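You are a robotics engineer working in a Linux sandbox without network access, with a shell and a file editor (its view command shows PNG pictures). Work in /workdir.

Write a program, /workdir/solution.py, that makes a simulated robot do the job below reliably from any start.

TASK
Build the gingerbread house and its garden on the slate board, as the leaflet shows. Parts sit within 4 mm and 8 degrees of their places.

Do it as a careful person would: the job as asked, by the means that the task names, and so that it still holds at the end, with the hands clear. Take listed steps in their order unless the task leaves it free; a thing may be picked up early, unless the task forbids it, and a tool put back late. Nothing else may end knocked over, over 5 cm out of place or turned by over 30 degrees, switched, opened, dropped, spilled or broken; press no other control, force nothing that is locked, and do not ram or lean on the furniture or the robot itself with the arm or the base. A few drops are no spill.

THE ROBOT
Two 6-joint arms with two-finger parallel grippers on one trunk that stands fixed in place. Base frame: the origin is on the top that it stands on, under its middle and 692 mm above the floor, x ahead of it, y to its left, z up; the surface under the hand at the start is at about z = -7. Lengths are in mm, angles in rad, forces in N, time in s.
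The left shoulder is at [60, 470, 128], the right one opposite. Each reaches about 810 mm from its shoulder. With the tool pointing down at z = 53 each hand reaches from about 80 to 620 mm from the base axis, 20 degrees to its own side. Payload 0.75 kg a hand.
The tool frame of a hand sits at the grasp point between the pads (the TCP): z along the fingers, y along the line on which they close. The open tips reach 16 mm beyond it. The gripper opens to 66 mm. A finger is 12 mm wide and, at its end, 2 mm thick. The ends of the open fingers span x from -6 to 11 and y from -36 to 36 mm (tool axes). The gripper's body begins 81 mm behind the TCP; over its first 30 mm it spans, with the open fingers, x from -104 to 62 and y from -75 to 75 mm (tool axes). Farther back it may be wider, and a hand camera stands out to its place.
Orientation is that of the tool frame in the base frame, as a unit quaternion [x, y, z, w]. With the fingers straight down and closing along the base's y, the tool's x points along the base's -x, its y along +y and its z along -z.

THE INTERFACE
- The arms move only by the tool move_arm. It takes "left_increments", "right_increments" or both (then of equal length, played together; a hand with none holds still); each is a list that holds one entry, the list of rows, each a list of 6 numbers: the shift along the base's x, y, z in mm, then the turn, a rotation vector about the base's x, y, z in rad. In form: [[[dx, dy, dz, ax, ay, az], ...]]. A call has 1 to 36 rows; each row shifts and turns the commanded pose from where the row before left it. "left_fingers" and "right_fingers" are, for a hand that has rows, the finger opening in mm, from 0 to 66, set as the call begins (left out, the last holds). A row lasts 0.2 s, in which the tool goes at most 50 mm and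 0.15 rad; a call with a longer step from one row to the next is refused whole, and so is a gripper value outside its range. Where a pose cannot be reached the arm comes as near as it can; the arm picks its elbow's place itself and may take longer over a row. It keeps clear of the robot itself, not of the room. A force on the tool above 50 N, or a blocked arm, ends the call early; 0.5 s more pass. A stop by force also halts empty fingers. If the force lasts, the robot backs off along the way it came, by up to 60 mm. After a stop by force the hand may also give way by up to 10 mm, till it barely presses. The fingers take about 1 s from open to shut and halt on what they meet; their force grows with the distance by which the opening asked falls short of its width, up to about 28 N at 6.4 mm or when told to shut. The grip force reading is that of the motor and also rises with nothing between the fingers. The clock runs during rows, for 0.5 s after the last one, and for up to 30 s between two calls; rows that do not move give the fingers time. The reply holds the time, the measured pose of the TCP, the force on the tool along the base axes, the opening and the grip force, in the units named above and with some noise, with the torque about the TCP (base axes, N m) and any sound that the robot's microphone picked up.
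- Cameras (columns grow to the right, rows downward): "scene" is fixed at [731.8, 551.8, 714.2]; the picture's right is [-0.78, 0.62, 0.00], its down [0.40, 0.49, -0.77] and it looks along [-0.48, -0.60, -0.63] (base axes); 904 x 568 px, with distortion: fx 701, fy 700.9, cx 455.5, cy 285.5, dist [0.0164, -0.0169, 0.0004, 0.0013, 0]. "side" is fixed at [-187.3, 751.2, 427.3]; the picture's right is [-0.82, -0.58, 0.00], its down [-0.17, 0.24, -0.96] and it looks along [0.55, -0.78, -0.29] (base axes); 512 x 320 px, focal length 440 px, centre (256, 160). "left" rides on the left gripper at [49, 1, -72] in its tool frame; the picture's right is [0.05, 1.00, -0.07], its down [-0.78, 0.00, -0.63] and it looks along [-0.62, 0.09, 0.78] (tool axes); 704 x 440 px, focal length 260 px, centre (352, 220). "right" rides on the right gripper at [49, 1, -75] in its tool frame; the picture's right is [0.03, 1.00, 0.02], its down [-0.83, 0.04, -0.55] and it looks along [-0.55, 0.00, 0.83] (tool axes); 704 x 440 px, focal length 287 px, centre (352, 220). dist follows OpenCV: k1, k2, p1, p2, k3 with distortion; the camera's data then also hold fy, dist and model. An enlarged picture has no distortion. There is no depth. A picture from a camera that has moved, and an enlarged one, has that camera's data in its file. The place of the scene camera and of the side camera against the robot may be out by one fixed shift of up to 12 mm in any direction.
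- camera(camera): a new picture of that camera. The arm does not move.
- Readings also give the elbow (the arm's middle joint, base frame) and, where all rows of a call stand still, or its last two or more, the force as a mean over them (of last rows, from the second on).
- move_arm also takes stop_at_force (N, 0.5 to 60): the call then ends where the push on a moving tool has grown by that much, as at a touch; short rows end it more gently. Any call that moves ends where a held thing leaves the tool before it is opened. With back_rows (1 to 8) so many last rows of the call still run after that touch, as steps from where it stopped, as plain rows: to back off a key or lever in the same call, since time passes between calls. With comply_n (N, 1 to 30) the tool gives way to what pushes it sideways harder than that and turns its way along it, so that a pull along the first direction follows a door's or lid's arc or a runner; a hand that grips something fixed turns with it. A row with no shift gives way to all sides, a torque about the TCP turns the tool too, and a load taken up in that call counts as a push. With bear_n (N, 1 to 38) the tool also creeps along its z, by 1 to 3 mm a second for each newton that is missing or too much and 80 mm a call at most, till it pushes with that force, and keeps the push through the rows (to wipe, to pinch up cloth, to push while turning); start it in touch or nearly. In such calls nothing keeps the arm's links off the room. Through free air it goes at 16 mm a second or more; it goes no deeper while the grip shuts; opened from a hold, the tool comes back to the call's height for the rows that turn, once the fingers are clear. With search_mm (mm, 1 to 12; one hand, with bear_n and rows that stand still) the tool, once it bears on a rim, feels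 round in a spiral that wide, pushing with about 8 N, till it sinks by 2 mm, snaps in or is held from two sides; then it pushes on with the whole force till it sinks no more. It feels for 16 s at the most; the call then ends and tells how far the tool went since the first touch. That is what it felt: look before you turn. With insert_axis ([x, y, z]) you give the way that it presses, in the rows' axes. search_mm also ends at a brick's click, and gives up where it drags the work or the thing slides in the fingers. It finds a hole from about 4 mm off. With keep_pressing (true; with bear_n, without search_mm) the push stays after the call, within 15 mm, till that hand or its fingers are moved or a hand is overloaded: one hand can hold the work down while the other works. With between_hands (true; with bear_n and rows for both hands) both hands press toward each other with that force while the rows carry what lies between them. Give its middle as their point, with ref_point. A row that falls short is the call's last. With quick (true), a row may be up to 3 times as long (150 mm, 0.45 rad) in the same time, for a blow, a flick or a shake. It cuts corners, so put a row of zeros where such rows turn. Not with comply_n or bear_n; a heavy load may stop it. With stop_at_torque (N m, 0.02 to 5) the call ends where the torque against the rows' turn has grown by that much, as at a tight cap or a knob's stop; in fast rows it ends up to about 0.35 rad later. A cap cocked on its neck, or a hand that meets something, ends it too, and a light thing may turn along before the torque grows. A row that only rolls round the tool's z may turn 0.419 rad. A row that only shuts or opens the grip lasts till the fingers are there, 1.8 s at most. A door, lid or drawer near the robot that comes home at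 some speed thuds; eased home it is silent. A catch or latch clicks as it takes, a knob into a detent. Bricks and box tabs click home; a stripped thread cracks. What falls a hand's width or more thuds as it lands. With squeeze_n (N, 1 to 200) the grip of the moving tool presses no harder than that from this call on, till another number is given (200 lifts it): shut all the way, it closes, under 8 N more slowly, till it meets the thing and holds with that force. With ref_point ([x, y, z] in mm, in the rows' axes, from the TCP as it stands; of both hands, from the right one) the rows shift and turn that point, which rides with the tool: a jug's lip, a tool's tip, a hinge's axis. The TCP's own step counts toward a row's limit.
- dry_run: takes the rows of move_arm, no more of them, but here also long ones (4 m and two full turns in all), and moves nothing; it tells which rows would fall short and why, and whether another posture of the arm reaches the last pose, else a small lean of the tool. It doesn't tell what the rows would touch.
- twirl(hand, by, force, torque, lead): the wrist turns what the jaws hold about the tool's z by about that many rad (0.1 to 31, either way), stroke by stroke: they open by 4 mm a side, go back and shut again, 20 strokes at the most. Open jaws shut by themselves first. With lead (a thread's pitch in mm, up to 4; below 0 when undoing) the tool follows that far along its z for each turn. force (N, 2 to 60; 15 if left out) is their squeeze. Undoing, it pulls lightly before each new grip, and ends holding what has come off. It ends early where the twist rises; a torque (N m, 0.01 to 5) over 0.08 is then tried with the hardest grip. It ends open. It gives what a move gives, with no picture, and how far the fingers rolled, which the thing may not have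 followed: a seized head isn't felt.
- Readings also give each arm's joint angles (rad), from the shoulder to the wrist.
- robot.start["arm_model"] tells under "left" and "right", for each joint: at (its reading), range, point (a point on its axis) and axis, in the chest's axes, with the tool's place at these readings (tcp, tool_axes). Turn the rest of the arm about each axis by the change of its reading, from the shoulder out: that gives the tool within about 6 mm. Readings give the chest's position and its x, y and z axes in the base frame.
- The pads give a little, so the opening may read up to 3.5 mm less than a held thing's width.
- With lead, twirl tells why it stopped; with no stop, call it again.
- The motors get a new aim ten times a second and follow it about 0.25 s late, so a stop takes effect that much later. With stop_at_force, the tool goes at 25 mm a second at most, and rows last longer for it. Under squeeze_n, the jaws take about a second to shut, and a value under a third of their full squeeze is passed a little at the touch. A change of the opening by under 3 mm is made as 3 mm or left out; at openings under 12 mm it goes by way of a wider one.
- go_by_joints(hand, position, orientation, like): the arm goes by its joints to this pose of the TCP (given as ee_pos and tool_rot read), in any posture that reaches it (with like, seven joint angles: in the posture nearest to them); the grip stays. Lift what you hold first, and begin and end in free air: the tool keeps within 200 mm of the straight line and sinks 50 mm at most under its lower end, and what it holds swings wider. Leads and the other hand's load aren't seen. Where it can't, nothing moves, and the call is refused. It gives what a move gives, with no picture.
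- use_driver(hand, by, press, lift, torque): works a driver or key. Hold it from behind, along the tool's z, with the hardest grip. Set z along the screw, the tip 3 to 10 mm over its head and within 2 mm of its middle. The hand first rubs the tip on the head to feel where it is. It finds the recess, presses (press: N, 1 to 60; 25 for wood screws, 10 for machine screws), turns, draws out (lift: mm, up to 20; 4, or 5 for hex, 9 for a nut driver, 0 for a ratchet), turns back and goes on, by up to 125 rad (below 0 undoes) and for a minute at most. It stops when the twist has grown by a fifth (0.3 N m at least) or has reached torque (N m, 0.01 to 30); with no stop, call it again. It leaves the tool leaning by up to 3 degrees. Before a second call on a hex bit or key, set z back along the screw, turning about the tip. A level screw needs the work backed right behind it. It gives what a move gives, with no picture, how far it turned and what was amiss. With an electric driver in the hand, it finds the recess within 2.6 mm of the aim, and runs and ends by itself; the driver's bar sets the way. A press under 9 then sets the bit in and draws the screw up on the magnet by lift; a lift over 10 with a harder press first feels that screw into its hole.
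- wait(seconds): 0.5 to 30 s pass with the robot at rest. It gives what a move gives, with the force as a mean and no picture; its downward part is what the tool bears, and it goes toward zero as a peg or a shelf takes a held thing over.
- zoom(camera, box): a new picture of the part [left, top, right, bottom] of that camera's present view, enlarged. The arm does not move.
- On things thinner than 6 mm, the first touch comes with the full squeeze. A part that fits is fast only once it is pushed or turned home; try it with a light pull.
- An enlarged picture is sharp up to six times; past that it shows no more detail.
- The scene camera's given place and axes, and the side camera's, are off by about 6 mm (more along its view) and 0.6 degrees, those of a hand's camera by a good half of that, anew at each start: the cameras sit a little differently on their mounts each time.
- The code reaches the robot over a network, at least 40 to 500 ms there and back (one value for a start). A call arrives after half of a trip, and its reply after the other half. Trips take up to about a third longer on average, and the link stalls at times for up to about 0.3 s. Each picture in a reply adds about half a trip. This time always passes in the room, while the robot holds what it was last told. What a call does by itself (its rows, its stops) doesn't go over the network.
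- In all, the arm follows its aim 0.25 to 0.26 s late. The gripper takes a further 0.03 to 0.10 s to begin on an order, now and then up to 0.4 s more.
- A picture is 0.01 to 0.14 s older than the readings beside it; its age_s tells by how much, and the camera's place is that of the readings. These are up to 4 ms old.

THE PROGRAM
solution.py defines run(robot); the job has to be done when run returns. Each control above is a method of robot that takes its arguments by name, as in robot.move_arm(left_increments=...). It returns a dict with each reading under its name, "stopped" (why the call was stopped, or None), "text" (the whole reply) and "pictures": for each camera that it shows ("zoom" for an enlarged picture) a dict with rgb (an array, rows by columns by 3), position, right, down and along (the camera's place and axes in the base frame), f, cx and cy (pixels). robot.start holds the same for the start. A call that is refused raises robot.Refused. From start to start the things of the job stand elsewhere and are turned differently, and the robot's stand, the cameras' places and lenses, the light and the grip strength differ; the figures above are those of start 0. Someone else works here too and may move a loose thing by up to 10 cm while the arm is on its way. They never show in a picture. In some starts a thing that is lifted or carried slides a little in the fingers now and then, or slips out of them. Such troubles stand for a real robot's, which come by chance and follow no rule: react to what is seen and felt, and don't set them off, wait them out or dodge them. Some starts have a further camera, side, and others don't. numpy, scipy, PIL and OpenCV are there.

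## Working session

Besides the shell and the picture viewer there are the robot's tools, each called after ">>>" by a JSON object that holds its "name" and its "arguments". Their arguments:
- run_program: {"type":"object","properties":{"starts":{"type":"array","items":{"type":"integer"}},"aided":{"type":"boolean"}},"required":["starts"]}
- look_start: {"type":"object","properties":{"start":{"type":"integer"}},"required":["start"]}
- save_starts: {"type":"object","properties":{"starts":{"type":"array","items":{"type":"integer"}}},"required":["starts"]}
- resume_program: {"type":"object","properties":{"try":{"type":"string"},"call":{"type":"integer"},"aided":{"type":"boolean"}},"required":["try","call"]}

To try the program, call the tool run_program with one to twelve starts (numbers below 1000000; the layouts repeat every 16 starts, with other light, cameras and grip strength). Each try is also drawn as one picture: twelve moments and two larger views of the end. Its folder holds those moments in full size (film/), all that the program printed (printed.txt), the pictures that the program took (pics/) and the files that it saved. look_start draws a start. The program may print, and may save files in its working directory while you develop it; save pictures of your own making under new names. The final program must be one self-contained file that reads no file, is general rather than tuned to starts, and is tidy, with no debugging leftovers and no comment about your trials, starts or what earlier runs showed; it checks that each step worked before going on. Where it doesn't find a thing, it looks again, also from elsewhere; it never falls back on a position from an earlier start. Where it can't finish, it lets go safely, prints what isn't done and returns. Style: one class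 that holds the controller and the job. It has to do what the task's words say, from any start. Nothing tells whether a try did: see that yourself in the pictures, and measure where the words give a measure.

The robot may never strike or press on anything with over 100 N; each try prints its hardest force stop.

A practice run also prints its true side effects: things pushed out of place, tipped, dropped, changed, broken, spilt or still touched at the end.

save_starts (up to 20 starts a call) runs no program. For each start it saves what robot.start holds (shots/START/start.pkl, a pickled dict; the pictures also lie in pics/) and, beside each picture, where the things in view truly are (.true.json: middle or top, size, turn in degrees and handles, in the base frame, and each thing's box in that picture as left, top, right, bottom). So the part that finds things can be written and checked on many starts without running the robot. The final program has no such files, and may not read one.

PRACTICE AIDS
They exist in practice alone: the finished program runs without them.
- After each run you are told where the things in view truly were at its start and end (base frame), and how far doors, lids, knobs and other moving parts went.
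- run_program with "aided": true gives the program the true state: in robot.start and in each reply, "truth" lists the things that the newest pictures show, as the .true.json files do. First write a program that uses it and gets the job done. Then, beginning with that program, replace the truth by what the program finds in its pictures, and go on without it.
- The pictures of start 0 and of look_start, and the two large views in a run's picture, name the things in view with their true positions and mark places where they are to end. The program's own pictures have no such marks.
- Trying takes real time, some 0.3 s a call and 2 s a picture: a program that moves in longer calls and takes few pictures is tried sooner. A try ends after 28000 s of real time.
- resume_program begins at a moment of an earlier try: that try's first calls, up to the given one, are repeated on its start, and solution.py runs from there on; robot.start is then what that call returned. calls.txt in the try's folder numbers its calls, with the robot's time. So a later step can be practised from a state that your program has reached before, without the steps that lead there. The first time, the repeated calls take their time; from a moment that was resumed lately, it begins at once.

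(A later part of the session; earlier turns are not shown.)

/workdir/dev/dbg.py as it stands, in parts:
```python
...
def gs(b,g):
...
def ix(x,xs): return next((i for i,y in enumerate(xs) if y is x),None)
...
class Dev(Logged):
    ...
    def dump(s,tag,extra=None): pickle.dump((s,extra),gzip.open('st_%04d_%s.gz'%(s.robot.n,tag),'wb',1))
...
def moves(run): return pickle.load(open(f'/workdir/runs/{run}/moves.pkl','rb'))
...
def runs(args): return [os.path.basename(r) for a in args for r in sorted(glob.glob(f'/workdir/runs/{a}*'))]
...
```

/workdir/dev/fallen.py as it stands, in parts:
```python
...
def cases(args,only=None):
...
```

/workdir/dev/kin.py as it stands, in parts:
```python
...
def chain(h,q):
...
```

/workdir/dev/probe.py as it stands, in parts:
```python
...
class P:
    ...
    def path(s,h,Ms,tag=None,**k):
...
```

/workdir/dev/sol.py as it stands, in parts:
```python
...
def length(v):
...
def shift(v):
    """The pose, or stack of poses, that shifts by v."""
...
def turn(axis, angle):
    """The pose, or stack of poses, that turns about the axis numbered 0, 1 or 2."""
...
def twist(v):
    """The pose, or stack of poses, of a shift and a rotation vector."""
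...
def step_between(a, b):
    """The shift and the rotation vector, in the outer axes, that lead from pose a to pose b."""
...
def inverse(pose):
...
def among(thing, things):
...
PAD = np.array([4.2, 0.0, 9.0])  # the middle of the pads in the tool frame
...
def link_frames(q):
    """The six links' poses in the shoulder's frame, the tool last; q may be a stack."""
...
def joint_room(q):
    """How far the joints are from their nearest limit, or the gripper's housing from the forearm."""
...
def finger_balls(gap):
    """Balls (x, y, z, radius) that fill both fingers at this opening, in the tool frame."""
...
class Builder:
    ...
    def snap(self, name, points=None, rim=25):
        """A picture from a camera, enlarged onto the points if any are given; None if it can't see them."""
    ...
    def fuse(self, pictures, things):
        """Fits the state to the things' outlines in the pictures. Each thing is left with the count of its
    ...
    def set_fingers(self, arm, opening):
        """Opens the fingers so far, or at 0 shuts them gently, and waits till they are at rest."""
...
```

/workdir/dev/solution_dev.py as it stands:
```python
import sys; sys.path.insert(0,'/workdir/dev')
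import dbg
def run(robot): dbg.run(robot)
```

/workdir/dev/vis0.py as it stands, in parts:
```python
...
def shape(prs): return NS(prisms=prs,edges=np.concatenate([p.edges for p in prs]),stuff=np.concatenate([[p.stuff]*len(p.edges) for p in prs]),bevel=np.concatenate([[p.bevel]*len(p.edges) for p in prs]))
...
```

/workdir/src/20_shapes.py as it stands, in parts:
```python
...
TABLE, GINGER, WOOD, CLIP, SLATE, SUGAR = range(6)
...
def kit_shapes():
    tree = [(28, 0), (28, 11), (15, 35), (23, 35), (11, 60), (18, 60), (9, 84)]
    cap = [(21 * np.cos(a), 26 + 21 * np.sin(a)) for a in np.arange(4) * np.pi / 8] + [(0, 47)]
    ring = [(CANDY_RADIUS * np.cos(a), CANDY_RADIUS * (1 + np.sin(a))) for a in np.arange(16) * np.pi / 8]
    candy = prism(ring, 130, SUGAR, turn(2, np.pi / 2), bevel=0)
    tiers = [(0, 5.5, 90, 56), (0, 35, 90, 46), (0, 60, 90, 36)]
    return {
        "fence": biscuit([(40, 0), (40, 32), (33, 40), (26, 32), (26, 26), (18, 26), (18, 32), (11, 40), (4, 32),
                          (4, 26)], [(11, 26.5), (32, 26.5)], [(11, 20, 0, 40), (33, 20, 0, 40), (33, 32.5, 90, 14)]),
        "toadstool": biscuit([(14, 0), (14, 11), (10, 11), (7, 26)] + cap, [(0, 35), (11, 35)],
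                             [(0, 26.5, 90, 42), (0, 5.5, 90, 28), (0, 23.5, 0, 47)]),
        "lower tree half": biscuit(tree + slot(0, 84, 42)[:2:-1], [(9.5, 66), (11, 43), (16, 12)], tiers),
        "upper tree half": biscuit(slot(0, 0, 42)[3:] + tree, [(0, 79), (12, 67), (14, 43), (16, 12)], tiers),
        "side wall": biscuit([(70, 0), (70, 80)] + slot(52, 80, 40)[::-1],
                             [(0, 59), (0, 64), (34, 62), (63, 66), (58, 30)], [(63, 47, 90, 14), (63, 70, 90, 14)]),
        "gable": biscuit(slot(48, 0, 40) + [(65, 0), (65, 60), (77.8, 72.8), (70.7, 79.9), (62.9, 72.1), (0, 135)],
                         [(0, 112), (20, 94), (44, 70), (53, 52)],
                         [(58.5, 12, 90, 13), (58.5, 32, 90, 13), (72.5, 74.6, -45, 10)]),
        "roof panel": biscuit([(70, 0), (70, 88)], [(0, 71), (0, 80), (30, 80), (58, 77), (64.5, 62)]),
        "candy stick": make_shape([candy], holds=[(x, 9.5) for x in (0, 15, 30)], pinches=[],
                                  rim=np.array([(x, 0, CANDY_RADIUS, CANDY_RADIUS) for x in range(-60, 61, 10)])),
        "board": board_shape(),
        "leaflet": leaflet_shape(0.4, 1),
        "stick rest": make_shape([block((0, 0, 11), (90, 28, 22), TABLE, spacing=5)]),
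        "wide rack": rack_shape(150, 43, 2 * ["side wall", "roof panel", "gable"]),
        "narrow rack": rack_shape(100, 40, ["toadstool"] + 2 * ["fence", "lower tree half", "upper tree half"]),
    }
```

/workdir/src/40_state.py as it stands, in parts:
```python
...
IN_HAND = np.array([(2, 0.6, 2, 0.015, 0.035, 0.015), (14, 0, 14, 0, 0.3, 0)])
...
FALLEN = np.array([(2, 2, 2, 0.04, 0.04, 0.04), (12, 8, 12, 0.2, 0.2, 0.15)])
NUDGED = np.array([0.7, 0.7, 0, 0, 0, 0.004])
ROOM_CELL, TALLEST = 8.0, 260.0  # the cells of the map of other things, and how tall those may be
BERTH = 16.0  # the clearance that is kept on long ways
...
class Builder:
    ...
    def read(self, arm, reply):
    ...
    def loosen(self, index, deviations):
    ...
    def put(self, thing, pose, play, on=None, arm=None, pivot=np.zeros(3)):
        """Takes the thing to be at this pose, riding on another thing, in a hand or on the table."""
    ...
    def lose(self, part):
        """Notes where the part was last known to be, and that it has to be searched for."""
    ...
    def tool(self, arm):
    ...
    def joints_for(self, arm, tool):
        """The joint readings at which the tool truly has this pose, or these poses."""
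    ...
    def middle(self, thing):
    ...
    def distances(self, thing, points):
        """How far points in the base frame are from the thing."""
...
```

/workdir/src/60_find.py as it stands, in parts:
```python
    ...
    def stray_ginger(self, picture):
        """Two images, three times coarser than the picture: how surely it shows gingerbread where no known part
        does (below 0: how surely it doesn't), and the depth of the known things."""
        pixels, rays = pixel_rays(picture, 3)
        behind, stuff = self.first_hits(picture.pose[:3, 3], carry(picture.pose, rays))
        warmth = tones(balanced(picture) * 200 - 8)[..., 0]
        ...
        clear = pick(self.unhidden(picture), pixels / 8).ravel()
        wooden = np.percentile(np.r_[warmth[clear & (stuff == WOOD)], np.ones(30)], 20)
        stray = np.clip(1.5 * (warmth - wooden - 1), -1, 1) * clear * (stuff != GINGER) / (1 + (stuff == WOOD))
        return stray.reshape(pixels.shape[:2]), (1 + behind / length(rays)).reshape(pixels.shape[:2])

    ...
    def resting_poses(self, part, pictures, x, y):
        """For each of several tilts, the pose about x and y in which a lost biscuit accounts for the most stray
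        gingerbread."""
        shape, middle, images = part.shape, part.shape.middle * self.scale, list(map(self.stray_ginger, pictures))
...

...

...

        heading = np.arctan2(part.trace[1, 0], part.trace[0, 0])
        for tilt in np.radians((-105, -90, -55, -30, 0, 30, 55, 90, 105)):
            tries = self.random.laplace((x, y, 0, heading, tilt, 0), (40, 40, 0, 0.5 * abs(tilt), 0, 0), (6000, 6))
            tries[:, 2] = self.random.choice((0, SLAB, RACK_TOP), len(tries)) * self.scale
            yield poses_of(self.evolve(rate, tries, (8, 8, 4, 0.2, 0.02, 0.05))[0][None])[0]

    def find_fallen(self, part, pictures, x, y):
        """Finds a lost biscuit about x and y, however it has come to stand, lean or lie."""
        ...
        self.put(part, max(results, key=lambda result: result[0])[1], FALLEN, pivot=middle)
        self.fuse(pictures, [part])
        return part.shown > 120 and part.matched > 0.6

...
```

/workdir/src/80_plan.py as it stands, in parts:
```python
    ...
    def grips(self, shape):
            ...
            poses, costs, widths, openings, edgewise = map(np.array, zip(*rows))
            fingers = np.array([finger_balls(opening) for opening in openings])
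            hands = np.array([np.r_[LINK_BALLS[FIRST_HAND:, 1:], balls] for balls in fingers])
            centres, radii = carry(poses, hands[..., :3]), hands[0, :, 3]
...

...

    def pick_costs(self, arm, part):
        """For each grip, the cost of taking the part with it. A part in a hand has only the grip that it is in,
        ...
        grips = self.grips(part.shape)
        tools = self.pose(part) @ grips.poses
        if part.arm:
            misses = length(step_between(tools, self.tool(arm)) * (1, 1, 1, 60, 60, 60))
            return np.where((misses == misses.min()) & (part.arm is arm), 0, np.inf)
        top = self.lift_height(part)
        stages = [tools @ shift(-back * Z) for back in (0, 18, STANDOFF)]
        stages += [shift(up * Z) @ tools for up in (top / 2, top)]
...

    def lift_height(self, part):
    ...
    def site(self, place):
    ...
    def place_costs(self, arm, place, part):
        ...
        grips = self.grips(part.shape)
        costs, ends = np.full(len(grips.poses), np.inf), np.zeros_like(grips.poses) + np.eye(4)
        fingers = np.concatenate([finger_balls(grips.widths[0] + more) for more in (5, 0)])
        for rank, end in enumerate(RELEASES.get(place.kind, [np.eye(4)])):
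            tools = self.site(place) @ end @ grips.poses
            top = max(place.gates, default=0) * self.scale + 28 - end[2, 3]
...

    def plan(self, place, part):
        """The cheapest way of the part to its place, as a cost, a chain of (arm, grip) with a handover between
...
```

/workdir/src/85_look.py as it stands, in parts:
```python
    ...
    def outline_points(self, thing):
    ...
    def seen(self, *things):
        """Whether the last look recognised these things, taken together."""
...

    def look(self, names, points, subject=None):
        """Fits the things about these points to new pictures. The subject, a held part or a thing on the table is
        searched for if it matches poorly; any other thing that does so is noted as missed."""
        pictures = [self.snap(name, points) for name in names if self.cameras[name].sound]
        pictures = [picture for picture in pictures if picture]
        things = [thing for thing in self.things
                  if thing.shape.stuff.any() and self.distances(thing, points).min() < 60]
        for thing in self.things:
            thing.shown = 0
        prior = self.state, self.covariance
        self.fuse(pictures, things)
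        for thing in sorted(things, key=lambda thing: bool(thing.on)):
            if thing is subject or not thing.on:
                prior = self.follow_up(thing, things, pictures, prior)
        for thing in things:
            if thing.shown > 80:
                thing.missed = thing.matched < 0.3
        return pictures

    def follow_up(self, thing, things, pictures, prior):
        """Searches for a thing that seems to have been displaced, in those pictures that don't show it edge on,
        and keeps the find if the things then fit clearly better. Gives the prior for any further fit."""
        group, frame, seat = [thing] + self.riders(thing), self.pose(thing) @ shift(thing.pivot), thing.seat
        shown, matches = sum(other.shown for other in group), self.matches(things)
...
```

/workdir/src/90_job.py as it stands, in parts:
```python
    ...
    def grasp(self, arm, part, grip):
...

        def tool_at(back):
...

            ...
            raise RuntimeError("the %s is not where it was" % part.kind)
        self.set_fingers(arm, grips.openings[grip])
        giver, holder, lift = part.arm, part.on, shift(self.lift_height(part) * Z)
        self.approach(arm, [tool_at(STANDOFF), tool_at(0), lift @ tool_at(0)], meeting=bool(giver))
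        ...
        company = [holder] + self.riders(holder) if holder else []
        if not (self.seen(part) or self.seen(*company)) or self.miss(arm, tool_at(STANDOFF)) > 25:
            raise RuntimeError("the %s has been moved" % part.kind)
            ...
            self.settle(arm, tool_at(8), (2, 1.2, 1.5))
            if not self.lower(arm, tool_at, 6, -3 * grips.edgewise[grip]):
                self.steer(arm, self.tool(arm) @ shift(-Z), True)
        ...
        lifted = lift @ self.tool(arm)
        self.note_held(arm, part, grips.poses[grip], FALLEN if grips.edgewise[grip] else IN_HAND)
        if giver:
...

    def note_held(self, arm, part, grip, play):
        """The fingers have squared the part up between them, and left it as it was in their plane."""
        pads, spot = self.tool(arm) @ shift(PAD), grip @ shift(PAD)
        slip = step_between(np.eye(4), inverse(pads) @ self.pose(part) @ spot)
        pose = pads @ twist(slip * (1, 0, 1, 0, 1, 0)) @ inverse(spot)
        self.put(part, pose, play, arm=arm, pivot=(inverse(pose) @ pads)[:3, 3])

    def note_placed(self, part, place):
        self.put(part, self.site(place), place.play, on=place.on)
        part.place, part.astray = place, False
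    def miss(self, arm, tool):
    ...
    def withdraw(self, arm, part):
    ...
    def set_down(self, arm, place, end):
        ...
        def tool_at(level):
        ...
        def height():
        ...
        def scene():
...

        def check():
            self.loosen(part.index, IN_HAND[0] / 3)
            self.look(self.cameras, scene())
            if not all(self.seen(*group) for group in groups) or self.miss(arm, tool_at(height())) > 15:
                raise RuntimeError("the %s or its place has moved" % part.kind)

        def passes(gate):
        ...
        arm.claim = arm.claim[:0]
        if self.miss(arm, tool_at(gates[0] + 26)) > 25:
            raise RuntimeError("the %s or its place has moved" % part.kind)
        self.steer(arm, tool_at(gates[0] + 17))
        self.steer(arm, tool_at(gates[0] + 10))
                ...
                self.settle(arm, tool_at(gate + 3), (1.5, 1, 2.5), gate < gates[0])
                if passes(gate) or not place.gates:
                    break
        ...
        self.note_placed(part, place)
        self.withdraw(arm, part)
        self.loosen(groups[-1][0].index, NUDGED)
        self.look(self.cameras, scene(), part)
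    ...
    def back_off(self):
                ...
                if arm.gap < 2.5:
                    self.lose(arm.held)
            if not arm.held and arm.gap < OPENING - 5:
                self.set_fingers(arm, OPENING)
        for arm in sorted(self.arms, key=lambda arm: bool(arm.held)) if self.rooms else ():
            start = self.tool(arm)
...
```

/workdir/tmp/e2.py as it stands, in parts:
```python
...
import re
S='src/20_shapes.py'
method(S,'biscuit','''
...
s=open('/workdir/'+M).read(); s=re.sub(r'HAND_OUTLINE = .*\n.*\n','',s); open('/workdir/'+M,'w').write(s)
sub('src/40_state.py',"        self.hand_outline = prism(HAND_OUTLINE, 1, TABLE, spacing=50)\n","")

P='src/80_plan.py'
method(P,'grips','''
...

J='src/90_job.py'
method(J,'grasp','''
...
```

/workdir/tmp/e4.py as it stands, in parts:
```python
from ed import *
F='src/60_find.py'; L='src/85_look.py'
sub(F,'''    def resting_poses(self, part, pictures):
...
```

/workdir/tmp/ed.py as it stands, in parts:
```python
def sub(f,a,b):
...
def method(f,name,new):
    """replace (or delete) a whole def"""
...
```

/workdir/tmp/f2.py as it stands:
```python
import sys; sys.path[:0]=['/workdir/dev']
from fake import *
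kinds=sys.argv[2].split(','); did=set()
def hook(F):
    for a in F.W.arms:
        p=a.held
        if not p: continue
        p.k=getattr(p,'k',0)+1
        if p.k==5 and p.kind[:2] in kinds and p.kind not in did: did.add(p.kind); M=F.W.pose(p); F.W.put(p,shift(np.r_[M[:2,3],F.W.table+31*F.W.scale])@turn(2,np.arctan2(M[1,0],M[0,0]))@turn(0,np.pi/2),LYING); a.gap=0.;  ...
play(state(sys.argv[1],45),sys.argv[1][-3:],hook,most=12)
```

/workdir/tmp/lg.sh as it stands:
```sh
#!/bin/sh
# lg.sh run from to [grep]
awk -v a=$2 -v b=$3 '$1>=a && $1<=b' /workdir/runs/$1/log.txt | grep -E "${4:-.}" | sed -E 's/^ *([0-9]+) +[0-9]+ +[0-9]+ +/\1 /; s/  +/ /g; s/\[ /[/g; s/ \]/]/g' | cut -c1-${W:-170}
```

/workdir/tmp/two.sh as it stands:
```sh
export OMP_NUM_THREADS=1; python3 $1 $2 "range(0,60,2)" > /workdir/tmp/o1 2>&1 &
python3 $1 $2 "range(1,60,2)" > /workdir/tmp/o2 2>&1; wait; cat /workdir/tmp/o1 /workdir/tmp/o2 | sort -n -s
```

View /workdir/tmp/o.jpg

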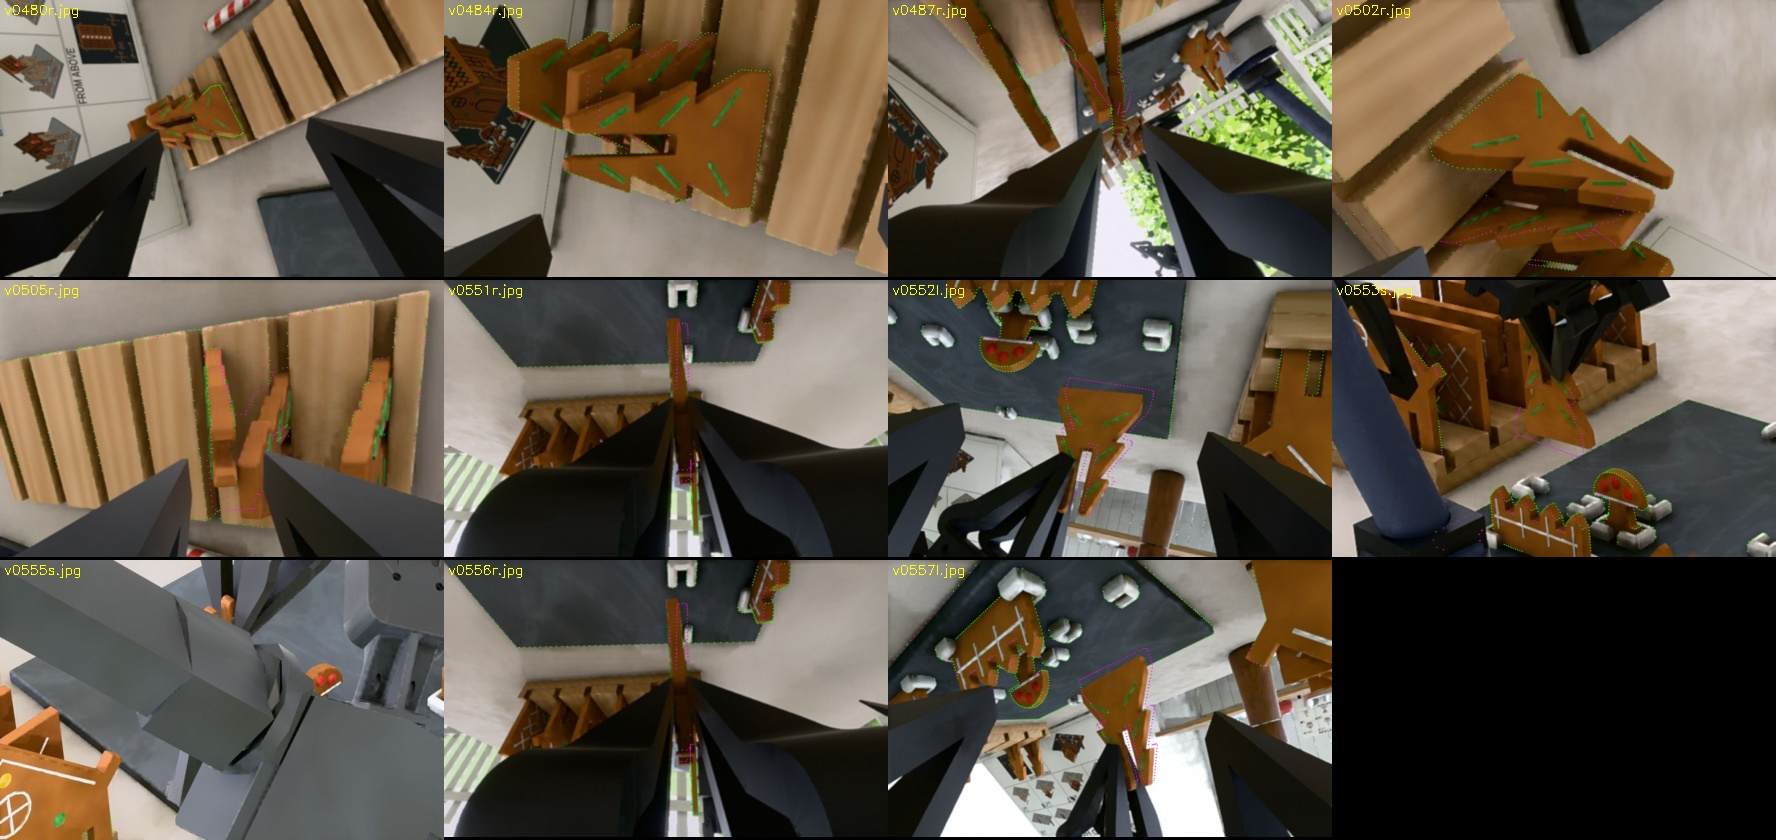

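```bash
cd /workdir && cat > tmp/c8.py <<'E'
import sys; sys.path[:0]=['/workdir/dev']
from dbg import *
np.set_printoptions(precision=3,suppress=True,linewidth=200)
for m in moves('032_start102'):
    if 514<=m['n']<=542 and m['arm']=='right': print(m['n'],'goal',m['goal'],'q',m['q'],'cmd',m['cmd'][1:3],'lead',m['lead'][:3].round(0))
A=[]
for r in runs(['021','025','030','032']):
    try: M=moves(r)
    except Exception: continue
    for m in M:
        if 'goal' in m and m['who']!='set_fingers':
            A.append((m['goal'][2],m['cmd'][2],length((link_frames(m['goal'])[5]-link_frames(m['q'])[5])[:2,3]),m['who']=='steer',int(r.split('start')[1])+1000*int(r[:3])))
A=np.array(A)
for lo in np.arange(.2,.8,.04):
    s=A[(A[:,0]>=lo)&(A[:,0]<lo+.04)&(A[:,3]==1)&(A[:,4]!=32102)]
    if len(s): print('%.2f'%lo,len(s),np.percentile(s[:,2],[50,90,100]).round(1),len(set(s[:,4])))
E
python3 tmp/c8.py
```

```text
514 goal [ 1.38   0.942  0.505 -0.045  1.56   2.913] q [ 1.382  0.986  0.426 -0.054  1.599  2.916] cmd [0.919 0.553] lead [ 0. -0. -8.]
520 goal [ 1.4    1.111  0.203 -0.087  1.757  2.858] q [ 1.4    1.077  0.272 -0.086  1.717  2.864] cmd [0.986 0.446] lead [-1. -1. -6.]
521 goal [ 1.399  1.121  0.203 -0.087  1.747  2.861] q [ 1.4    1.105  0.241 -0.087  1.726  2.862] cmd [0.998 0.438] lead [-1. -0. -4.]
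522 goal [ 1.399  1.131  0.203 -0.087  1.737  2.86 ] q [ 1.395  1.131  0.244 -0.087  1.693  2.861] cmd [1.006 0.436] lead [-1.  1. -2.]
527 goal [ 1.393  1.136  0.203 -0.075  1.764  2.848] q [ 1.389  1.086  0.286 -0.075  1.717  2.854] cmd [0.962 0.44 ] lead [-1. -1. -5.]
528 goal [ 1.395  1.135  0.203 -0.074  1.761  2.849] q [ 1.389  1.096  0.274 -0.077  1.721  2.848] cmd [1.019 0.429] lead [-1. -1. -5.]
529 goal [ 1.395  1.135  0.203 -0.074  1.761  2.849] q [ 1.393  1.105  0.257 -0.075  1.733  2.848] cmd [1.02  0.425] lead [-2. -1. -4.]
530 goal [ 1.395  1.135  0.203 -0.074  1.761  2.849] q [ 1.398  1.11   0.234 -0.075  1.744  2.85 ] cmd [1.021 0.422] lead [-3. -0. -4.]
531 goal [ 1.394  1.144  0.203 -0.074  1.752  2.849] q [ 1.388  1.11   0.253 -0.073  1.707  2.848] cmd [1.031 0.42 ] lead [-2.  0. -4.]
532 goal [ 1.394  1.144  0.203 -0.074  1.752  2.849] q [ 1.391  1.124  0.237 -0.079  1.726  2.852] cmd [1.031 0.42 ] lead [-2.  0. -4.]
533 goal [ 1.394  1.15   0.203 -0.074  1.747  2.848] q [ 1.391  1.119  0.251 -0.08   1.709  2.855] cmd [1.037 0.419] lead [-2.  0. -4.]
534 goal [ 1.394  1.15   0.203 -0.074  1.746  2.848] q [ 1.398  1.086  0.319 -0.075  1.665  2.857] cmd [1.038 0.419] lead [-2.  0. -4.]
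535 goal [ 1.394  1.154  0.203 -0.074  1.743  2.848] q [ 1.393  1.096  0.3   -0.075  1.676  2.857] cmd [1.041 0.419] lead [-2.  0. -4.]
536 goal [ 1.394  1.154  0.203 -0.074  1.743  2.848] q [ 1.391  1.112  0.265 -0.079  1.702  2.855] cmd [1.041 0.419] lead [-2.  0. -4.]
541 goal [ 1.395  1.161  0.202 -0.089  1.847  2.857] q [ 1.396  1.107  0.262 -0.094  1.808  2.859] cmd [1.05  0.416] lead [-2.  0. -4.]
542 goal [ 1.398  1.163  0.203 -0.087  1.847  2.857] q [ 1.393  1.11   0.262 -0.093  1.806  2.864] cmd [1.052 0.416] lead [-2.  0. -4.]
0.52 1 [1. 1. 1.] 1
0.56 4 [1.3 1.7 1.7] 4
0.60 6 [1.1 2.7 3.4] 4
0.64 29 [0.9 2.5 3.6] 13
0.68 48 [1.1 2.4 4.2] 16
0.72 61 [1.  1.6 3.6] 19
0.76 114 [0.9 1.7 2.7] 24
0.80 115 [1.  2.  3.3] 26
```

```bash
cd /workdir/runs; grep -h "set_fingers" 032_start98/log.txt | awk '$1>460&&$1<470'; grep -h "set_fingers" 032_start102/log.txt | awk '$1>488&&$1<495'; sh ../tmp/lg.sh 032_start103 776 793 | cut -c1-120; sh ../tmp/lg.sh 032_start96 781 786 | cut -c1-150;  python3 ../tmp/mont.py ../tmp/o.jpg 4 0.42 $(ls 032_start98/v08[01]*l.jpg | tail -4) $(ls 032_start103/v00[89]*r.jpg | tail -6 | head -4) $(ls 032_start97/v03[01]*.jpg | head -2)  $(ls 032_start97/v06[01]*.jpg | head -2)
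```

```text
 467   627  127   set_fingers left 1 gap 17.0
 468   627  127   set_fingers left 1 gap 17.0
 491   803  144   set_fingers right 1 gap 12.5
 492   804  144   set_fingers right 1 gap 12.5
 493   805  144   set_fingers right 1 gap 17.6
776 fuse le88 | si:272/0.89/0.0
777 set_fingers left 1 gap 20.0
778 travel left 30 gap 20.0 q [-1.47 -0.05 2.24 -0.03 0.97 -1.02]
779 fuse le97 | si:217/0.98/0.1
780 grasp l [0.2 0.9 -9.5] left [-0.7 1.9 -2.3 1. 0.2 0.1] P 0.1
781 settle l [-0.7 1.9 -4.3] left [0.4 0.7 -1.2 0.4 -0. -0.1] P 0.9
782 grasp l [0.4 0.7 -19.2] left [-0.1 0.1 -0.3 0.1 -0. -0.] P 0.0
783 settle l [-0.1 0.1 -4.3] left [-0.1 -0. -0.5 0.1 -0. -0.] P 1.3
784 pressure_after l [-0.1 -0. -4.] left [-0.1 -0.6 0. 0.1 -0. -0.] P -0.1
785 pressure_after l [-0.1 -0.6 -1.5] left [0. -0.2 0.2 -0.1 0.1 -0.1] P -0.2
786 pressure_after l [0. -0.2 -1.3] left [1. -0.1 0.6 -0.1 -0.2 -0.1] P 0.1
787 pressure_after l [1. -0.1 -0.9] left [0.4 0.2 -0.3 0.2 -0. 0.1] P -0.4
788 pressure_after l [0.4 0.3 -1.8] left [0.2 -0.2 0.3 -0.1 0. 0.] P 0.8
789 pressure_after l [0.2 -0.2 -1.2] left [0.2 -0. -0.3 0.2 0.1 0.] P -0.3
790 set_fingers left 1 gap 12.8
791 set_fingers left 1 gap 12.8
792 grasp l [0. 0. 6.] left [0.6 -0.1 2. -0.4 -0.1 -0.1] P -11.7
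793 HALT t: 1409.5
793 GRIP side wall steer (12.5, 13.0) (0.0, 25.7) z 39
793 TOLD Trouble: an arm was stopped: stopped in row 5 (left hand): the held thing left the tool; the commanded pose is 
781 fuse le54 | ro:200/0.71/0.2 wi:117/0.01/0.1
782 set_fingers left 1 gap 18.5
783 travel left 14 gap 18.5 q [-0.57 -0.05 1.98 -0.07 1.23 0.92]
784 JUMP wide rack [2.7 8.4 -0. 0. -0. 0.4]
784 fuse le97 | ro:90/0.02/8.9 wi:198/0.98/8.8
785 grasp l [-6.6 3.9 -9.6] left [-0.3 -0.2 1.2 0.2 -0. 0.5] P -10.0
786 HALT t: 848.1
786 TOLD Trouble: an arm came down on something
```

View /workdir/tmp/o.jpg

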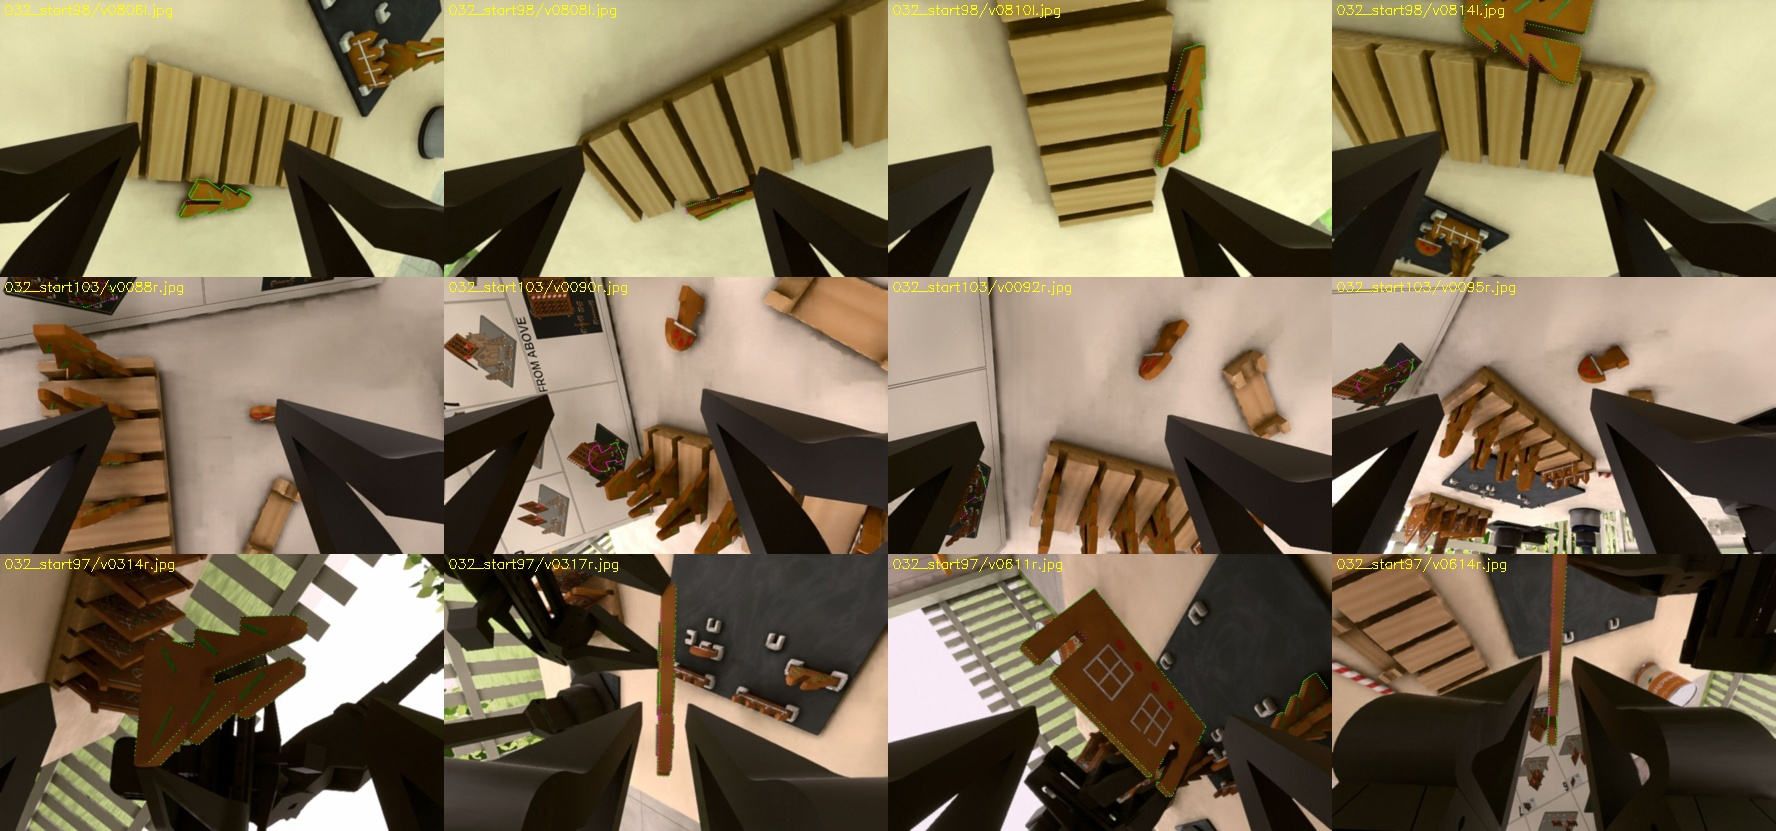

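```bash
cd /workdir && cat > tmp/c9.py <<'E'
import glob,re,numpy as np
V=[]
for f in glob.glob('runs/02[15]*/log.txt')+glob.glob('runs/03[02]*/log.txt'):
    L=open(f).read().split('\n'); kind=None
    for i,l in enumerate(L[:-1]):
        if ' PLAN ' in l: kind=l.split('PLAN ')[1][:2]
        if ' fuse ' in l and ' grasp ' in L[i+1]:
            m=[(int(a),float(b)) for a,b in re.findall(kind+r'\*?:(\d+)/([\d.]+)',l.split('|')[1])]
            m=[x for x in m if x[0]>40 and x[1]<.3]
            V.append(len(m))
            if m: print(f[5:17],l[:4],kind,m,'*' in l)
print(len(V))
E
python3 tmp/c9.py | tail -30
```

```text
032_start101  868 ga [(89, 0.2)] False
032_start101  886 ga [(126, 0.12)] True
032_start96/   88 to [(66, 0.26)] False
032_start96/  784 ro [(90, 0.02)] False
032_start98/  462 up [(113, 0.23)] False
556
```

```bash
cd /workdir && cat > tmp/e5.py <<'E'
from ed import *
F='src/60_find.py'; L='src/85_look.py'; J='src/90_job.py'; P='src/80_plan.py'; S='src/20_shapes.py'
sub(F,'''        stray = np.clip(1.5 * (warmth - wooden - 1), -1, 1) * clear * (stuff != GINGER) / (1 + (stuff == WOOD))
''','''        trust = np.select([stuff == GINGER, (stuff == TABLE) & np.isfinite(behind), stuff == WOOD], [0, 0, 0.5], 1)
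        stray = np.clip(1.5 * (warmth - wooden - 1), -1, 1) * clear * trust
''')
sub(F,'''        for tilt in np.radians((-105, -90, -55, -30, 0, 30, 55, 90, 105)):
            tries = self.random.laplace((x, y, 0, heading, tilt, 0), (40, 40, 0, 0.5 * abs(tilt), 0, 0), (6000, 6))
''','''        for tilt, spin in np.radians(TUMBLES):
            tries = self.random.laplace((x, y, 0, heading, tilt, spin), (40, 40, 0, abs(tilt) / 2 + spin, 0, spin / 8),
                                        (6000, 6))
''')
sub(F,"For each of several tilts, the pose about x and y in which a lost biscuit accounts for the most stray\n        gingerbread.","For each way to tumble, the pose about x and y in which a lost biscuit accounts for the most stray\n        gingerbread.")
sub('src/40_state.py','NUDGED = ','''SLIPPED = np.array([(3, 0.6, 3, 0.015, 0.06, 0.015), (20, 0, 20, 0, 0.9, 0)])
NUDGED = ''')
sub('src/40_state.py','ROOM_CELL, TALLEST','''# How a fallen biscuit may have tilted about its foot and spun in its own plane, in degrees.
TUMBLES = [(tilt, 0) for tilt in (-105, -90, -55, -30, 0, 30, 55, 90, 105)] + [(-35, 90), (0, 90), (35, 90)]
ROOM_CELL, TALLEST''')
sub(F,'''        self.fuse(pictures, [part])
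        return part.shown > 120''','''        heap = [part] + [other for other in others if self.distances(other, self.outline_points(part)).min() < 8]
        self.fit(pictures, heap, heap)
        return part.shown > 120''')
method(L,'look','''
    def look(self, names, points, subject=None):
        """Fits the things about these points to new pictures."""
        pictures = [self.snap(name, points) for name in names if self.cameras[name].sound]
        pictures = [picture for picture in pictures if picture]
        self.fit(pictures, [thing for thing in self.things
                            if thing.shape.stuff.any() and self.distances(thing, points).min() < 60], [subject])
        return pictures

    def fit(self, pictures, things, subjects):
        """Fits the things to the pictures. A subject, a held part or a thing on the table is searched for if it
        matches poorly; any other thing that does so is noted as missed."""
        for thing in self.things:
            thing.shown = 0
        prior = self.state, self.covariance
        self.fuse(pictures, things)
        for thing in sorted(things, key=lambda thing: bool(thing.on)):
            if among(thing, subjects) or not thing.on:
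                prior = self.follow_up(thing, things, pictures, prior)
        for thing in things:
            if thing.shown > 80:
                thing.missed = thing.matched < 0.3
''')
sub(S,'[(9.5, 66), (11, 43), (16, 12)], tiers),','[(9.5, 66), (11, 43), (16, 12), (23, 5)],\n                                   tiers + [(11, 60, 90, 14)]),')
sub(S,'[(0, 79), (12, 67), (14, 43), (16, 12)], tiers),','[(0, 79), (12, 67), (14, 43), (16, 12), (23, 5)],\n                                   tiers + [(16, 6.5, 90, 24)]),')
sub(P,'''            fingers = np.array([finger_balls(opening) for opening in openings])
''','''            fingers = np.array([np.r_[finger_balls(opening), finger_balls(width)[:18]]
                                for opening, width in zip(openings, widths)])
''')
sub(P,'''        tools = self.pose(part) @ grips.poses
        if part.arm:
            misses = length(step_between(tools, self.tool(arm)) * (1, 1, 1, 60, 60, 60))
            return np.where((misses == misses.min()) & (part.arm is arm), 0, np.inf)
        top = self.lift_height(part)
''','''        if part.arm:
            return np.where((np.arange(len(grips.poses)) == self.grip_on(part)) & (part.arm is arm), 0, np.inf)
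        tools, top = self.pose(part) @ grips.poses, self.lift_height(part)
''')
sub(P,'''    def pick_costs(''','''    def grip_on(self, part):
        """The grip that comes nearest to how the part now sits in its hand."""
        steps = step_between(self.pose(part) @ self.grips(part.shape).poses, self.tool(part.arm))
        return length(steps * (1, 1, 1, 60, 60, 60)).argmin()

    def pick_costs(''')
sub(P,'''        costs, ends = np.full(len(grips.poses), np.inf), np.zeros_like(grips.poses) + np.eye(4)
''','''        poses = grips.poses.copy()
        if part.arm:
            grip, held = self.grip_on(part), inverse(self.pose(part)) @ self.tool(part.arm)
            poses[[grip, grip - len(poses) // 2]] = held, turn(2, np.pi) @ held
        costs, ends = np.full(len(poses), np.inf), np.tile(np.eye(4), (len(poses), 1, 1))
''')
sub(P,"self.site(place) @ end @ grips.poses","self.site(place) @ end @ poses")
sub(J,"if not (self.seen(part) or self.seen(*company)) or","if part.missed or not (self.seen(part) or self.seen(*company)) or")
sub(J,"-3 * grips.edgewise[grip]","-4.5 * grips.edgewise[grip]")
sub(J,"            self.set_fingers(arm, grips.openings[grip])\n            raise","            self.withdraw(arm, part)\n            raise")
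sub(J,"self.note_held(arm, part, grips.poses[grip], FALLEN if grips.edgewise[grip] else IN_HAND)","self.note_held(arm, part, grip, IN_HAND)")
method(J,'note_held','''
    def note_held(self, arm, part, grip, play):
        """The fingers have squared the part up between them, and left it as it was in their plane."""
        grips = self.grips(part.shape)
        pads, spot = self.tool(arm) @ shift(PAD), grips.poses[grip] @ shift(PAD)
        slip = step_between(np.eye(4), inverse(pads) @ self.pose(part) @ spot)
        pose = pads @ twist(slip * (1, 0, 1, 0, 1, 0)) @ inverse(spot)
        self.put(part, pose, FALLEN if grips.edgewise[grip] else play, arm=arm, pivot=(inverse(pose) @ pads)[:3, 3])
''')
sub(J,'''                    self.lose(arm.held)
''','''                    self.lose(arm.held)
                else:
                    self.note_held(arm, arm.held, self.grip_on(arm.held), SLIPPED)
''')
sub(J,'''        def check():
            self.loosen(part.index, IN_HAND[0] / 3)
            self.look(self.cameras, scene())
            if not all(self.seen(*group) for group in groups) or self.miss(arm, tool_at(height())) > 15:
                raise RuntimeError("the %s or its place has moved" % part.kind)
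''','''        def line_up(level, leeway):
            if self.miss(arm, tool_at(level)) > leeway or joint_room(self.joints_for(arm, tool_at(0))) < -0.05:
                raise RuntimeError("the %s is not over its place" % part.kind)

        def check():
            self.loosen(part.index, IN_HAND[0] / 3)
            self.look(self.cameras, scene())
            if not all(self.seen(*group) for group in groups):
                raise RuntimeError("the %s or its place has moved" % part.kind)
            line_up(height(), 15)
''')
sub(J,'''        if self.miss(arm, tool_at(gates[0] + 26)) > 25:
            raise RuntimeError("the %s or its place has moved" % part.kind)
''','''        line_up(gates[0] + 26, 25)
''')
sub(J,'''                if passes(gate) or''','''                line_up(height(), 6)
                if passes(gate) or''')
s=open('/workdir/'+J).read().replace('line_up(','expect_at('); open('/workdir/'+J,'w').write(s)
E
(cd tmp; python3 e5.py); ./build.sh; cat > tmp/c3b.py <<'E'
import sys; sys.path[:0]=['/workdir/dev']
from fallen import *
np.set_printoptions(precision=0,suppress=True,linewidth=200)
for k,r,b,part,P,T in cases([sys.argv[1]],eval(sys.argv[2])):
    if not hasattr(part,'spot'): part.spot=part.trace[:2]; part.trace=b.site(part.slot)
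    before={id(t):b.middle(t) for t in b.things}
    t0=time.time(); res=b.find_fallen(part,P,*part.spot); M=b.pose(part); dt=time.time()-t0
    p=Record(cost=np.nan,chain=[]); i=''
    for i,b.room in enumerate(b.rooms if res else []):
        p=min((b.plan(pl,part) for pl in b.places if pl.kind==part.kind),key=lambda p:p.cost)
        if np.isfinite(p.cost): break
    G=b.grips(part.shape); t=min((t for t in T if part.kind in t['name']),key=lambda t:length(b.middle(part)-t['centre']),default=dict(centre=0,tilt=-1))
    print(k,r[-3:],part.kind[:5],res,'%d/%.2f'%(part.shown,part.matched),'err %.0f'%length(b.middle(part)-t['centre']),'tilt %.0f/%d'%(np.degrees(np.arccos(M[2,2])),t['tilt']),'nb %.0f'%max(length(b.middle(t)-before[id(t)]) for t in b.things if t is not part),'%.0fs'%dt,'| %.1f'%p.cost,i,*[a.name[0]+gs(b,G.poses[g])+'E'*int(G.edgewise[g]) for a,g in p.chain[:1] if np.isfinite(p.cost)],flush=True)
    if sys.argv[1]=='031': b.extra=ix(part,b.parts); pickle.dump(b,gzip.open('/workdir/tmp/fallen%02d.gz'%k,'wb',1))
E
sh tmp/two.sh tmp/c3b.py 032
```

```text
0 100 gable True 1630/0.92 err 4 tilt 104/104 nb 0 11s | 6.0 0 l59,10/180E
1 101 lower True 1365/0.76 err 4 tilt 90/90 nb 0 11s | 9.4 0 r-11,63/0E
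2 101 gable True 997/0.76 err 2 tilt 22/22 nb 8 12s | 4.8 0 l74,76/45E
3 102 fence True 1051/0.77 err 3 tilt 89/90 nb 0 14s | inf 2
4 102 fence True 865/0.84 err 3 tilt 0/0 nb 0 11s | 0.7 0 r-11,26/0f
5 102 fence True 1151/0.85 err 2 tilt 90/90 nb 0 15s | 6.2 0 r-33,20/117E
6 102 lower True 519/0.75 err 3 tilt 26/26 nb 5 12s | 3.5 0 r11,43/30
7 103 toads True 572/0.86 err 1 tilt 75/75 nb 0 9s | 0.9 0 r0,35/-40f
8 103 toads False 58/0.50 err 184 tilt 23/75 nb 0 8s | nan 
9 103 toads True 610/0.84 err 1 tilt 75/75 nb 0 10s | 0.9 2 r0,35/-40f
10 103 toads True 635/0.83 err 2 tilt 75/75 nb 0 10s | 0.9 2 r0,35/-40f
11 103 toads True 374/0.88 err 2 tilt 74/75 nb 0 9s | 0.9 2 r0,35/-40f
12 103 toads True 593/0.83 err 2 tilt 75/75 nb 0 10s | 0.9 2 r0,35/-40f
13 103 toads True 515/0.84 err 2 tilt 75/75 nb 0 10s | 0.9 2 r0,35/-40f
14 103 toads True 580/0.88 err 2 tilt 75/75 nb 0 10s | 0.9 2 r0,35/-40f
15 103 toads True 614/0.85 err 2 tilt 75/75 nb 0 10s | 0.9 2 r0,35/-40f
16 103 toads True 283/0.89 err 2 tilt 76/75 nb 0 9s | 1.0 2 r0,35/-40f
17 103 toads True 540/0.81 err 2 tilt 75/75 nb 0 10s | 0.9 2 r0,35/-40f
18 103 toads False 407/0.47 err 198 tilt 28/75 nb 0 9s | nan 
19 103 toads True 528/0.85 err 2 tilt 75/75 nb 0 10s | 0.9 2 r0,35/-40f
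20 103 side  True 1643/0.96 err 5 tilt 90/90 nb 0 17s | 5.8 0 l63,47/117E
21 103 side  True 1665/0.95 err 5 tilt 90/90 nb 0 15s | 5.8 0 l-63,47/-180E
22 103 gable True 1003/0.72 err 4 tilt 21/21 nb 7 11s | 4.7 0 l-74,76/-45fE
23 103 gable True 969/0.66 err 4 tilt 90/90 nb 0 12s | 6.1 0 l72,75/-180E
24 t96 gable True 1323/0.81 err 4 tilt 48/48 nb 5 12s | 4.7 0 l72,75/-180fE
25 t97 lower True 974/0.80 err 6 tilt 92/92 nb 0 13s | 7.6 0 l0,3/180fE
26 t97 side  True 666/0.89 err 8 tilt 37/36 nb 5 14s | 5.0 0 l-63,49/0E
27 t97 gable True 1176/0.84 err 8 tilt 89/89 nb 0 13s | 6.0 0 l-58,32/-180E
28 t98 fence True 834/0.84 err 3 tilt 1/0 nb 0 14s | 0.7 0 l-11,26/40f
29 t98 lower True 694/0.93 err 4 tilt 0/0 nb 0 12s | 0.4 0 l10,66/-20f
30 t98 upper True 656/0.73 err 4 tilt 33/32 nb 4 13s | 7.2 0 l0,62/0E
31 t98 upper True 818/0.87 err 4 tilt 96/97 nb 0 13s | 6.6 0 l-16,6/-180E
32 t98 upper True 1058/0.85 err 4 tilt 97/97 nb 0 13s | 6.6 0 l-16,6/-180E
33 t98 upper True 1439/0.85 err 5 tilt 90/90 nb 0 13s | 7.1 0 l0,5/117fE
34 t98 upper True 900/0.84 err 4 tilt 96/97 nb 0 13s | 6.7 0 l-16,6/-180E
35 t98 upper True 970/0.83 err 4 tilt 96/97 nb 0 13s | 6.7 0 l-16,6/-180E
36 t98 upper True 878/0.88 err 4 tilt 96/97 nb 0 12s | 6.7 0 l-16,6/-180E
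37 t98 upper True 1044/0.81 err 4 tilt 97/97 nb 0 13s | 6.7 0 l-16,6/-180E
38 t98 upper True 876/0.83 err 4 tilt 97/97 nb 0 13s | 6.7 0 l-16,6/-180E
39 t98 upper True 1032/0.88 err 3 tilt 97/97 nb 0 13s | 6.7 0 l-16,6/-180E
40 t98 upper True 938/0.86 err 4 tilt 97/97 nb 0 13s | 6.7 0 l-16,6/-180E
41 t99 upper True 1567/0.82 err 5 tilt 90/90 nb 0 13s | 6.9 0 r0,6/-180E
```

```bash
cd /workdir && sh tmp/two.sh tmp/c3b.py 031
```

```text
0 104 fence True 730/0.84 err 6 tilt 2/0 nb 0 14s | 1.4 0 r11,27/0f
1 104 lower True 411/0.89 err 8 tilt 32/32 nb 5 11s | 5.7 0 r0,36/0fE
2 104 side  True 756/0.87 err 6 tilt 36/36 nb 8 14s | 7.3 0 l-63,73/0E
3 104 roof  True 910/0.69 err 5 tilt 34/33 nb 0 14s | inf 2
4 105 fence True 660/0.72 err 6 tilt 1/0 nb 0 13s | 1.5 0 r-11,27/0f
5 105 lower True 435/0.82 err 7 tilt 32/32 nb 5 11s | 6.7 0 r0,36/0fE
6 105 roof  True 1463/0.85 err 8 tilt 90/90 nb 0 15s | inf 2
7 108 fence True 759/0.68 err 4 tilt 1/0 nb 0 13s | 2.2 0 l-11,26/40f
8 108 upper True 1393/0.66 err 5 tilt 90/90 nb 0 11s | 5.8 0 r0,35/117E
9 108 gable True 794/0.75 err 6 tilt 12/12 nb 0 10s | 0.3 0 l0,112/0f
10 109 fence True 867/0.95 err 4 tilt 90/90 nb 0 13s | 6.0 0 r33,20/-180E
11 109 upper True 1346/0.84 err 4 tilt 90/90 nb 0 11s | 5.7 0 r0,35/-180E
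12 109 roof  True 1480/0.88 err 3 tilt 90/90 nb 0 15s | inf 2
13 110 lower True 1172/0.75 err 3 tilt 90/90 nb 0 11s | 5.6 0 r0,35/117E
14 110 upper True 550/0.85 err 2 tilt 8/7 nb 0 10s | 1.0 0 r0,79/-20
15 110 roof  True 830/0.70 err 4 tilt 93/90 nb 1 13s | inf 2
16 111 toads True 387/0.80 err 3 tilt 10/10 nb 0 10s | 0.6 0 r0,35/0
17 111 lower True 1371/0.90 err 2 tilt 76/76 nb 0 12s | 4.5 0 r0,36/0E
18 111 side  True 1255/0.82 err 2 tilt 90/90 nb 8 14s | 5.9 0 l-63,47/117fE
19 111 gable True 1106/0.86 err 2 tilt 24/24 nb 4 11s | 2.2 0 l44,70/30f
20 112 toads True 351/0.91 err 4 tilt 90/90 nb 0 9s | 6.1 0 r0,6/-180fE
21 112 lower True 411/0.67 err 4 tilt 25/25 nb 0 11s | 8.6 0 r0,38/0E
22 112 side  True 1079/0.62 err 5 tilt 43/44 nb 5 14s | 5.6 0 l-63,73/0E
23 113 toads True 550/0.72 err 5 tilt 64/64 nb 4 10s | 5.2 0 r0,24/180fE
24 113 lower True 651/0.72 err 5 tilt 28/28 nb 5 11s | 0.6 0 r10,66/0
25 113 gable True 827/0.80 err 10 tilt 7/7 nb 0 10s | 0.2 0 l0,112/10f
26 113 roof  True 1367/0.83 err 10 tilt 90/90 nb 0 14s | inf 2
27 115 lower True 569/0.91 err 5 tilt 8/7 nb 0 10s | 1.2 0 r10,66/30
28 115 lower True 370/0.93 err 5 tilt 8/7 nb 0 10s | 1.2 0 r10,66/30
29 115 gable True 886/0.88 err 3 tilt 103/103 nb 0 10s | 4.7 0 l-72,75/117fE
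30 115 roof  True 1232/0.98 err 3 tilt 90/90 nb 0 14s | inf 2
```

```bash
cd /workdir; export OMP_NUM_THREADS=1; (python3 tmp/f2.py 021_start139 to > tmp/o1 2>&1 &  python3 tmp/f1.py giveup > tmp/o2 2>&1; wait); cat tmp/o1; tail -5 tmp/o2 | cut -c1-150; awk 'length>120' dev/sol.py; cp dev/solution_dev.py solution.py
```

```text
54 an arm was stopped: the held thing left the tool
fake: pinch toadstool -13.244729430751569 13.505270569248431 35.48945886150314 z from 10.0
fake: pinch toadstool -13.375 13.375 27.25 z from 10.0
808 All parts are in their places.
real 173 cpu 173 open 0
139 calls 808 off: []
76 test
fake: dropped toadstool [ 405.7 -428.4   17.6]
101 Not done: toadstool, fence, fence, lower tree half, lower tr
real 43 cpu 43 open 14
giveup calls 101 off: ['toadstool', 'fence', 'fence', 'lower tree half', 'lower tree half', 'upper tree half', 'upper tree half', 'side wall', 'side w
```

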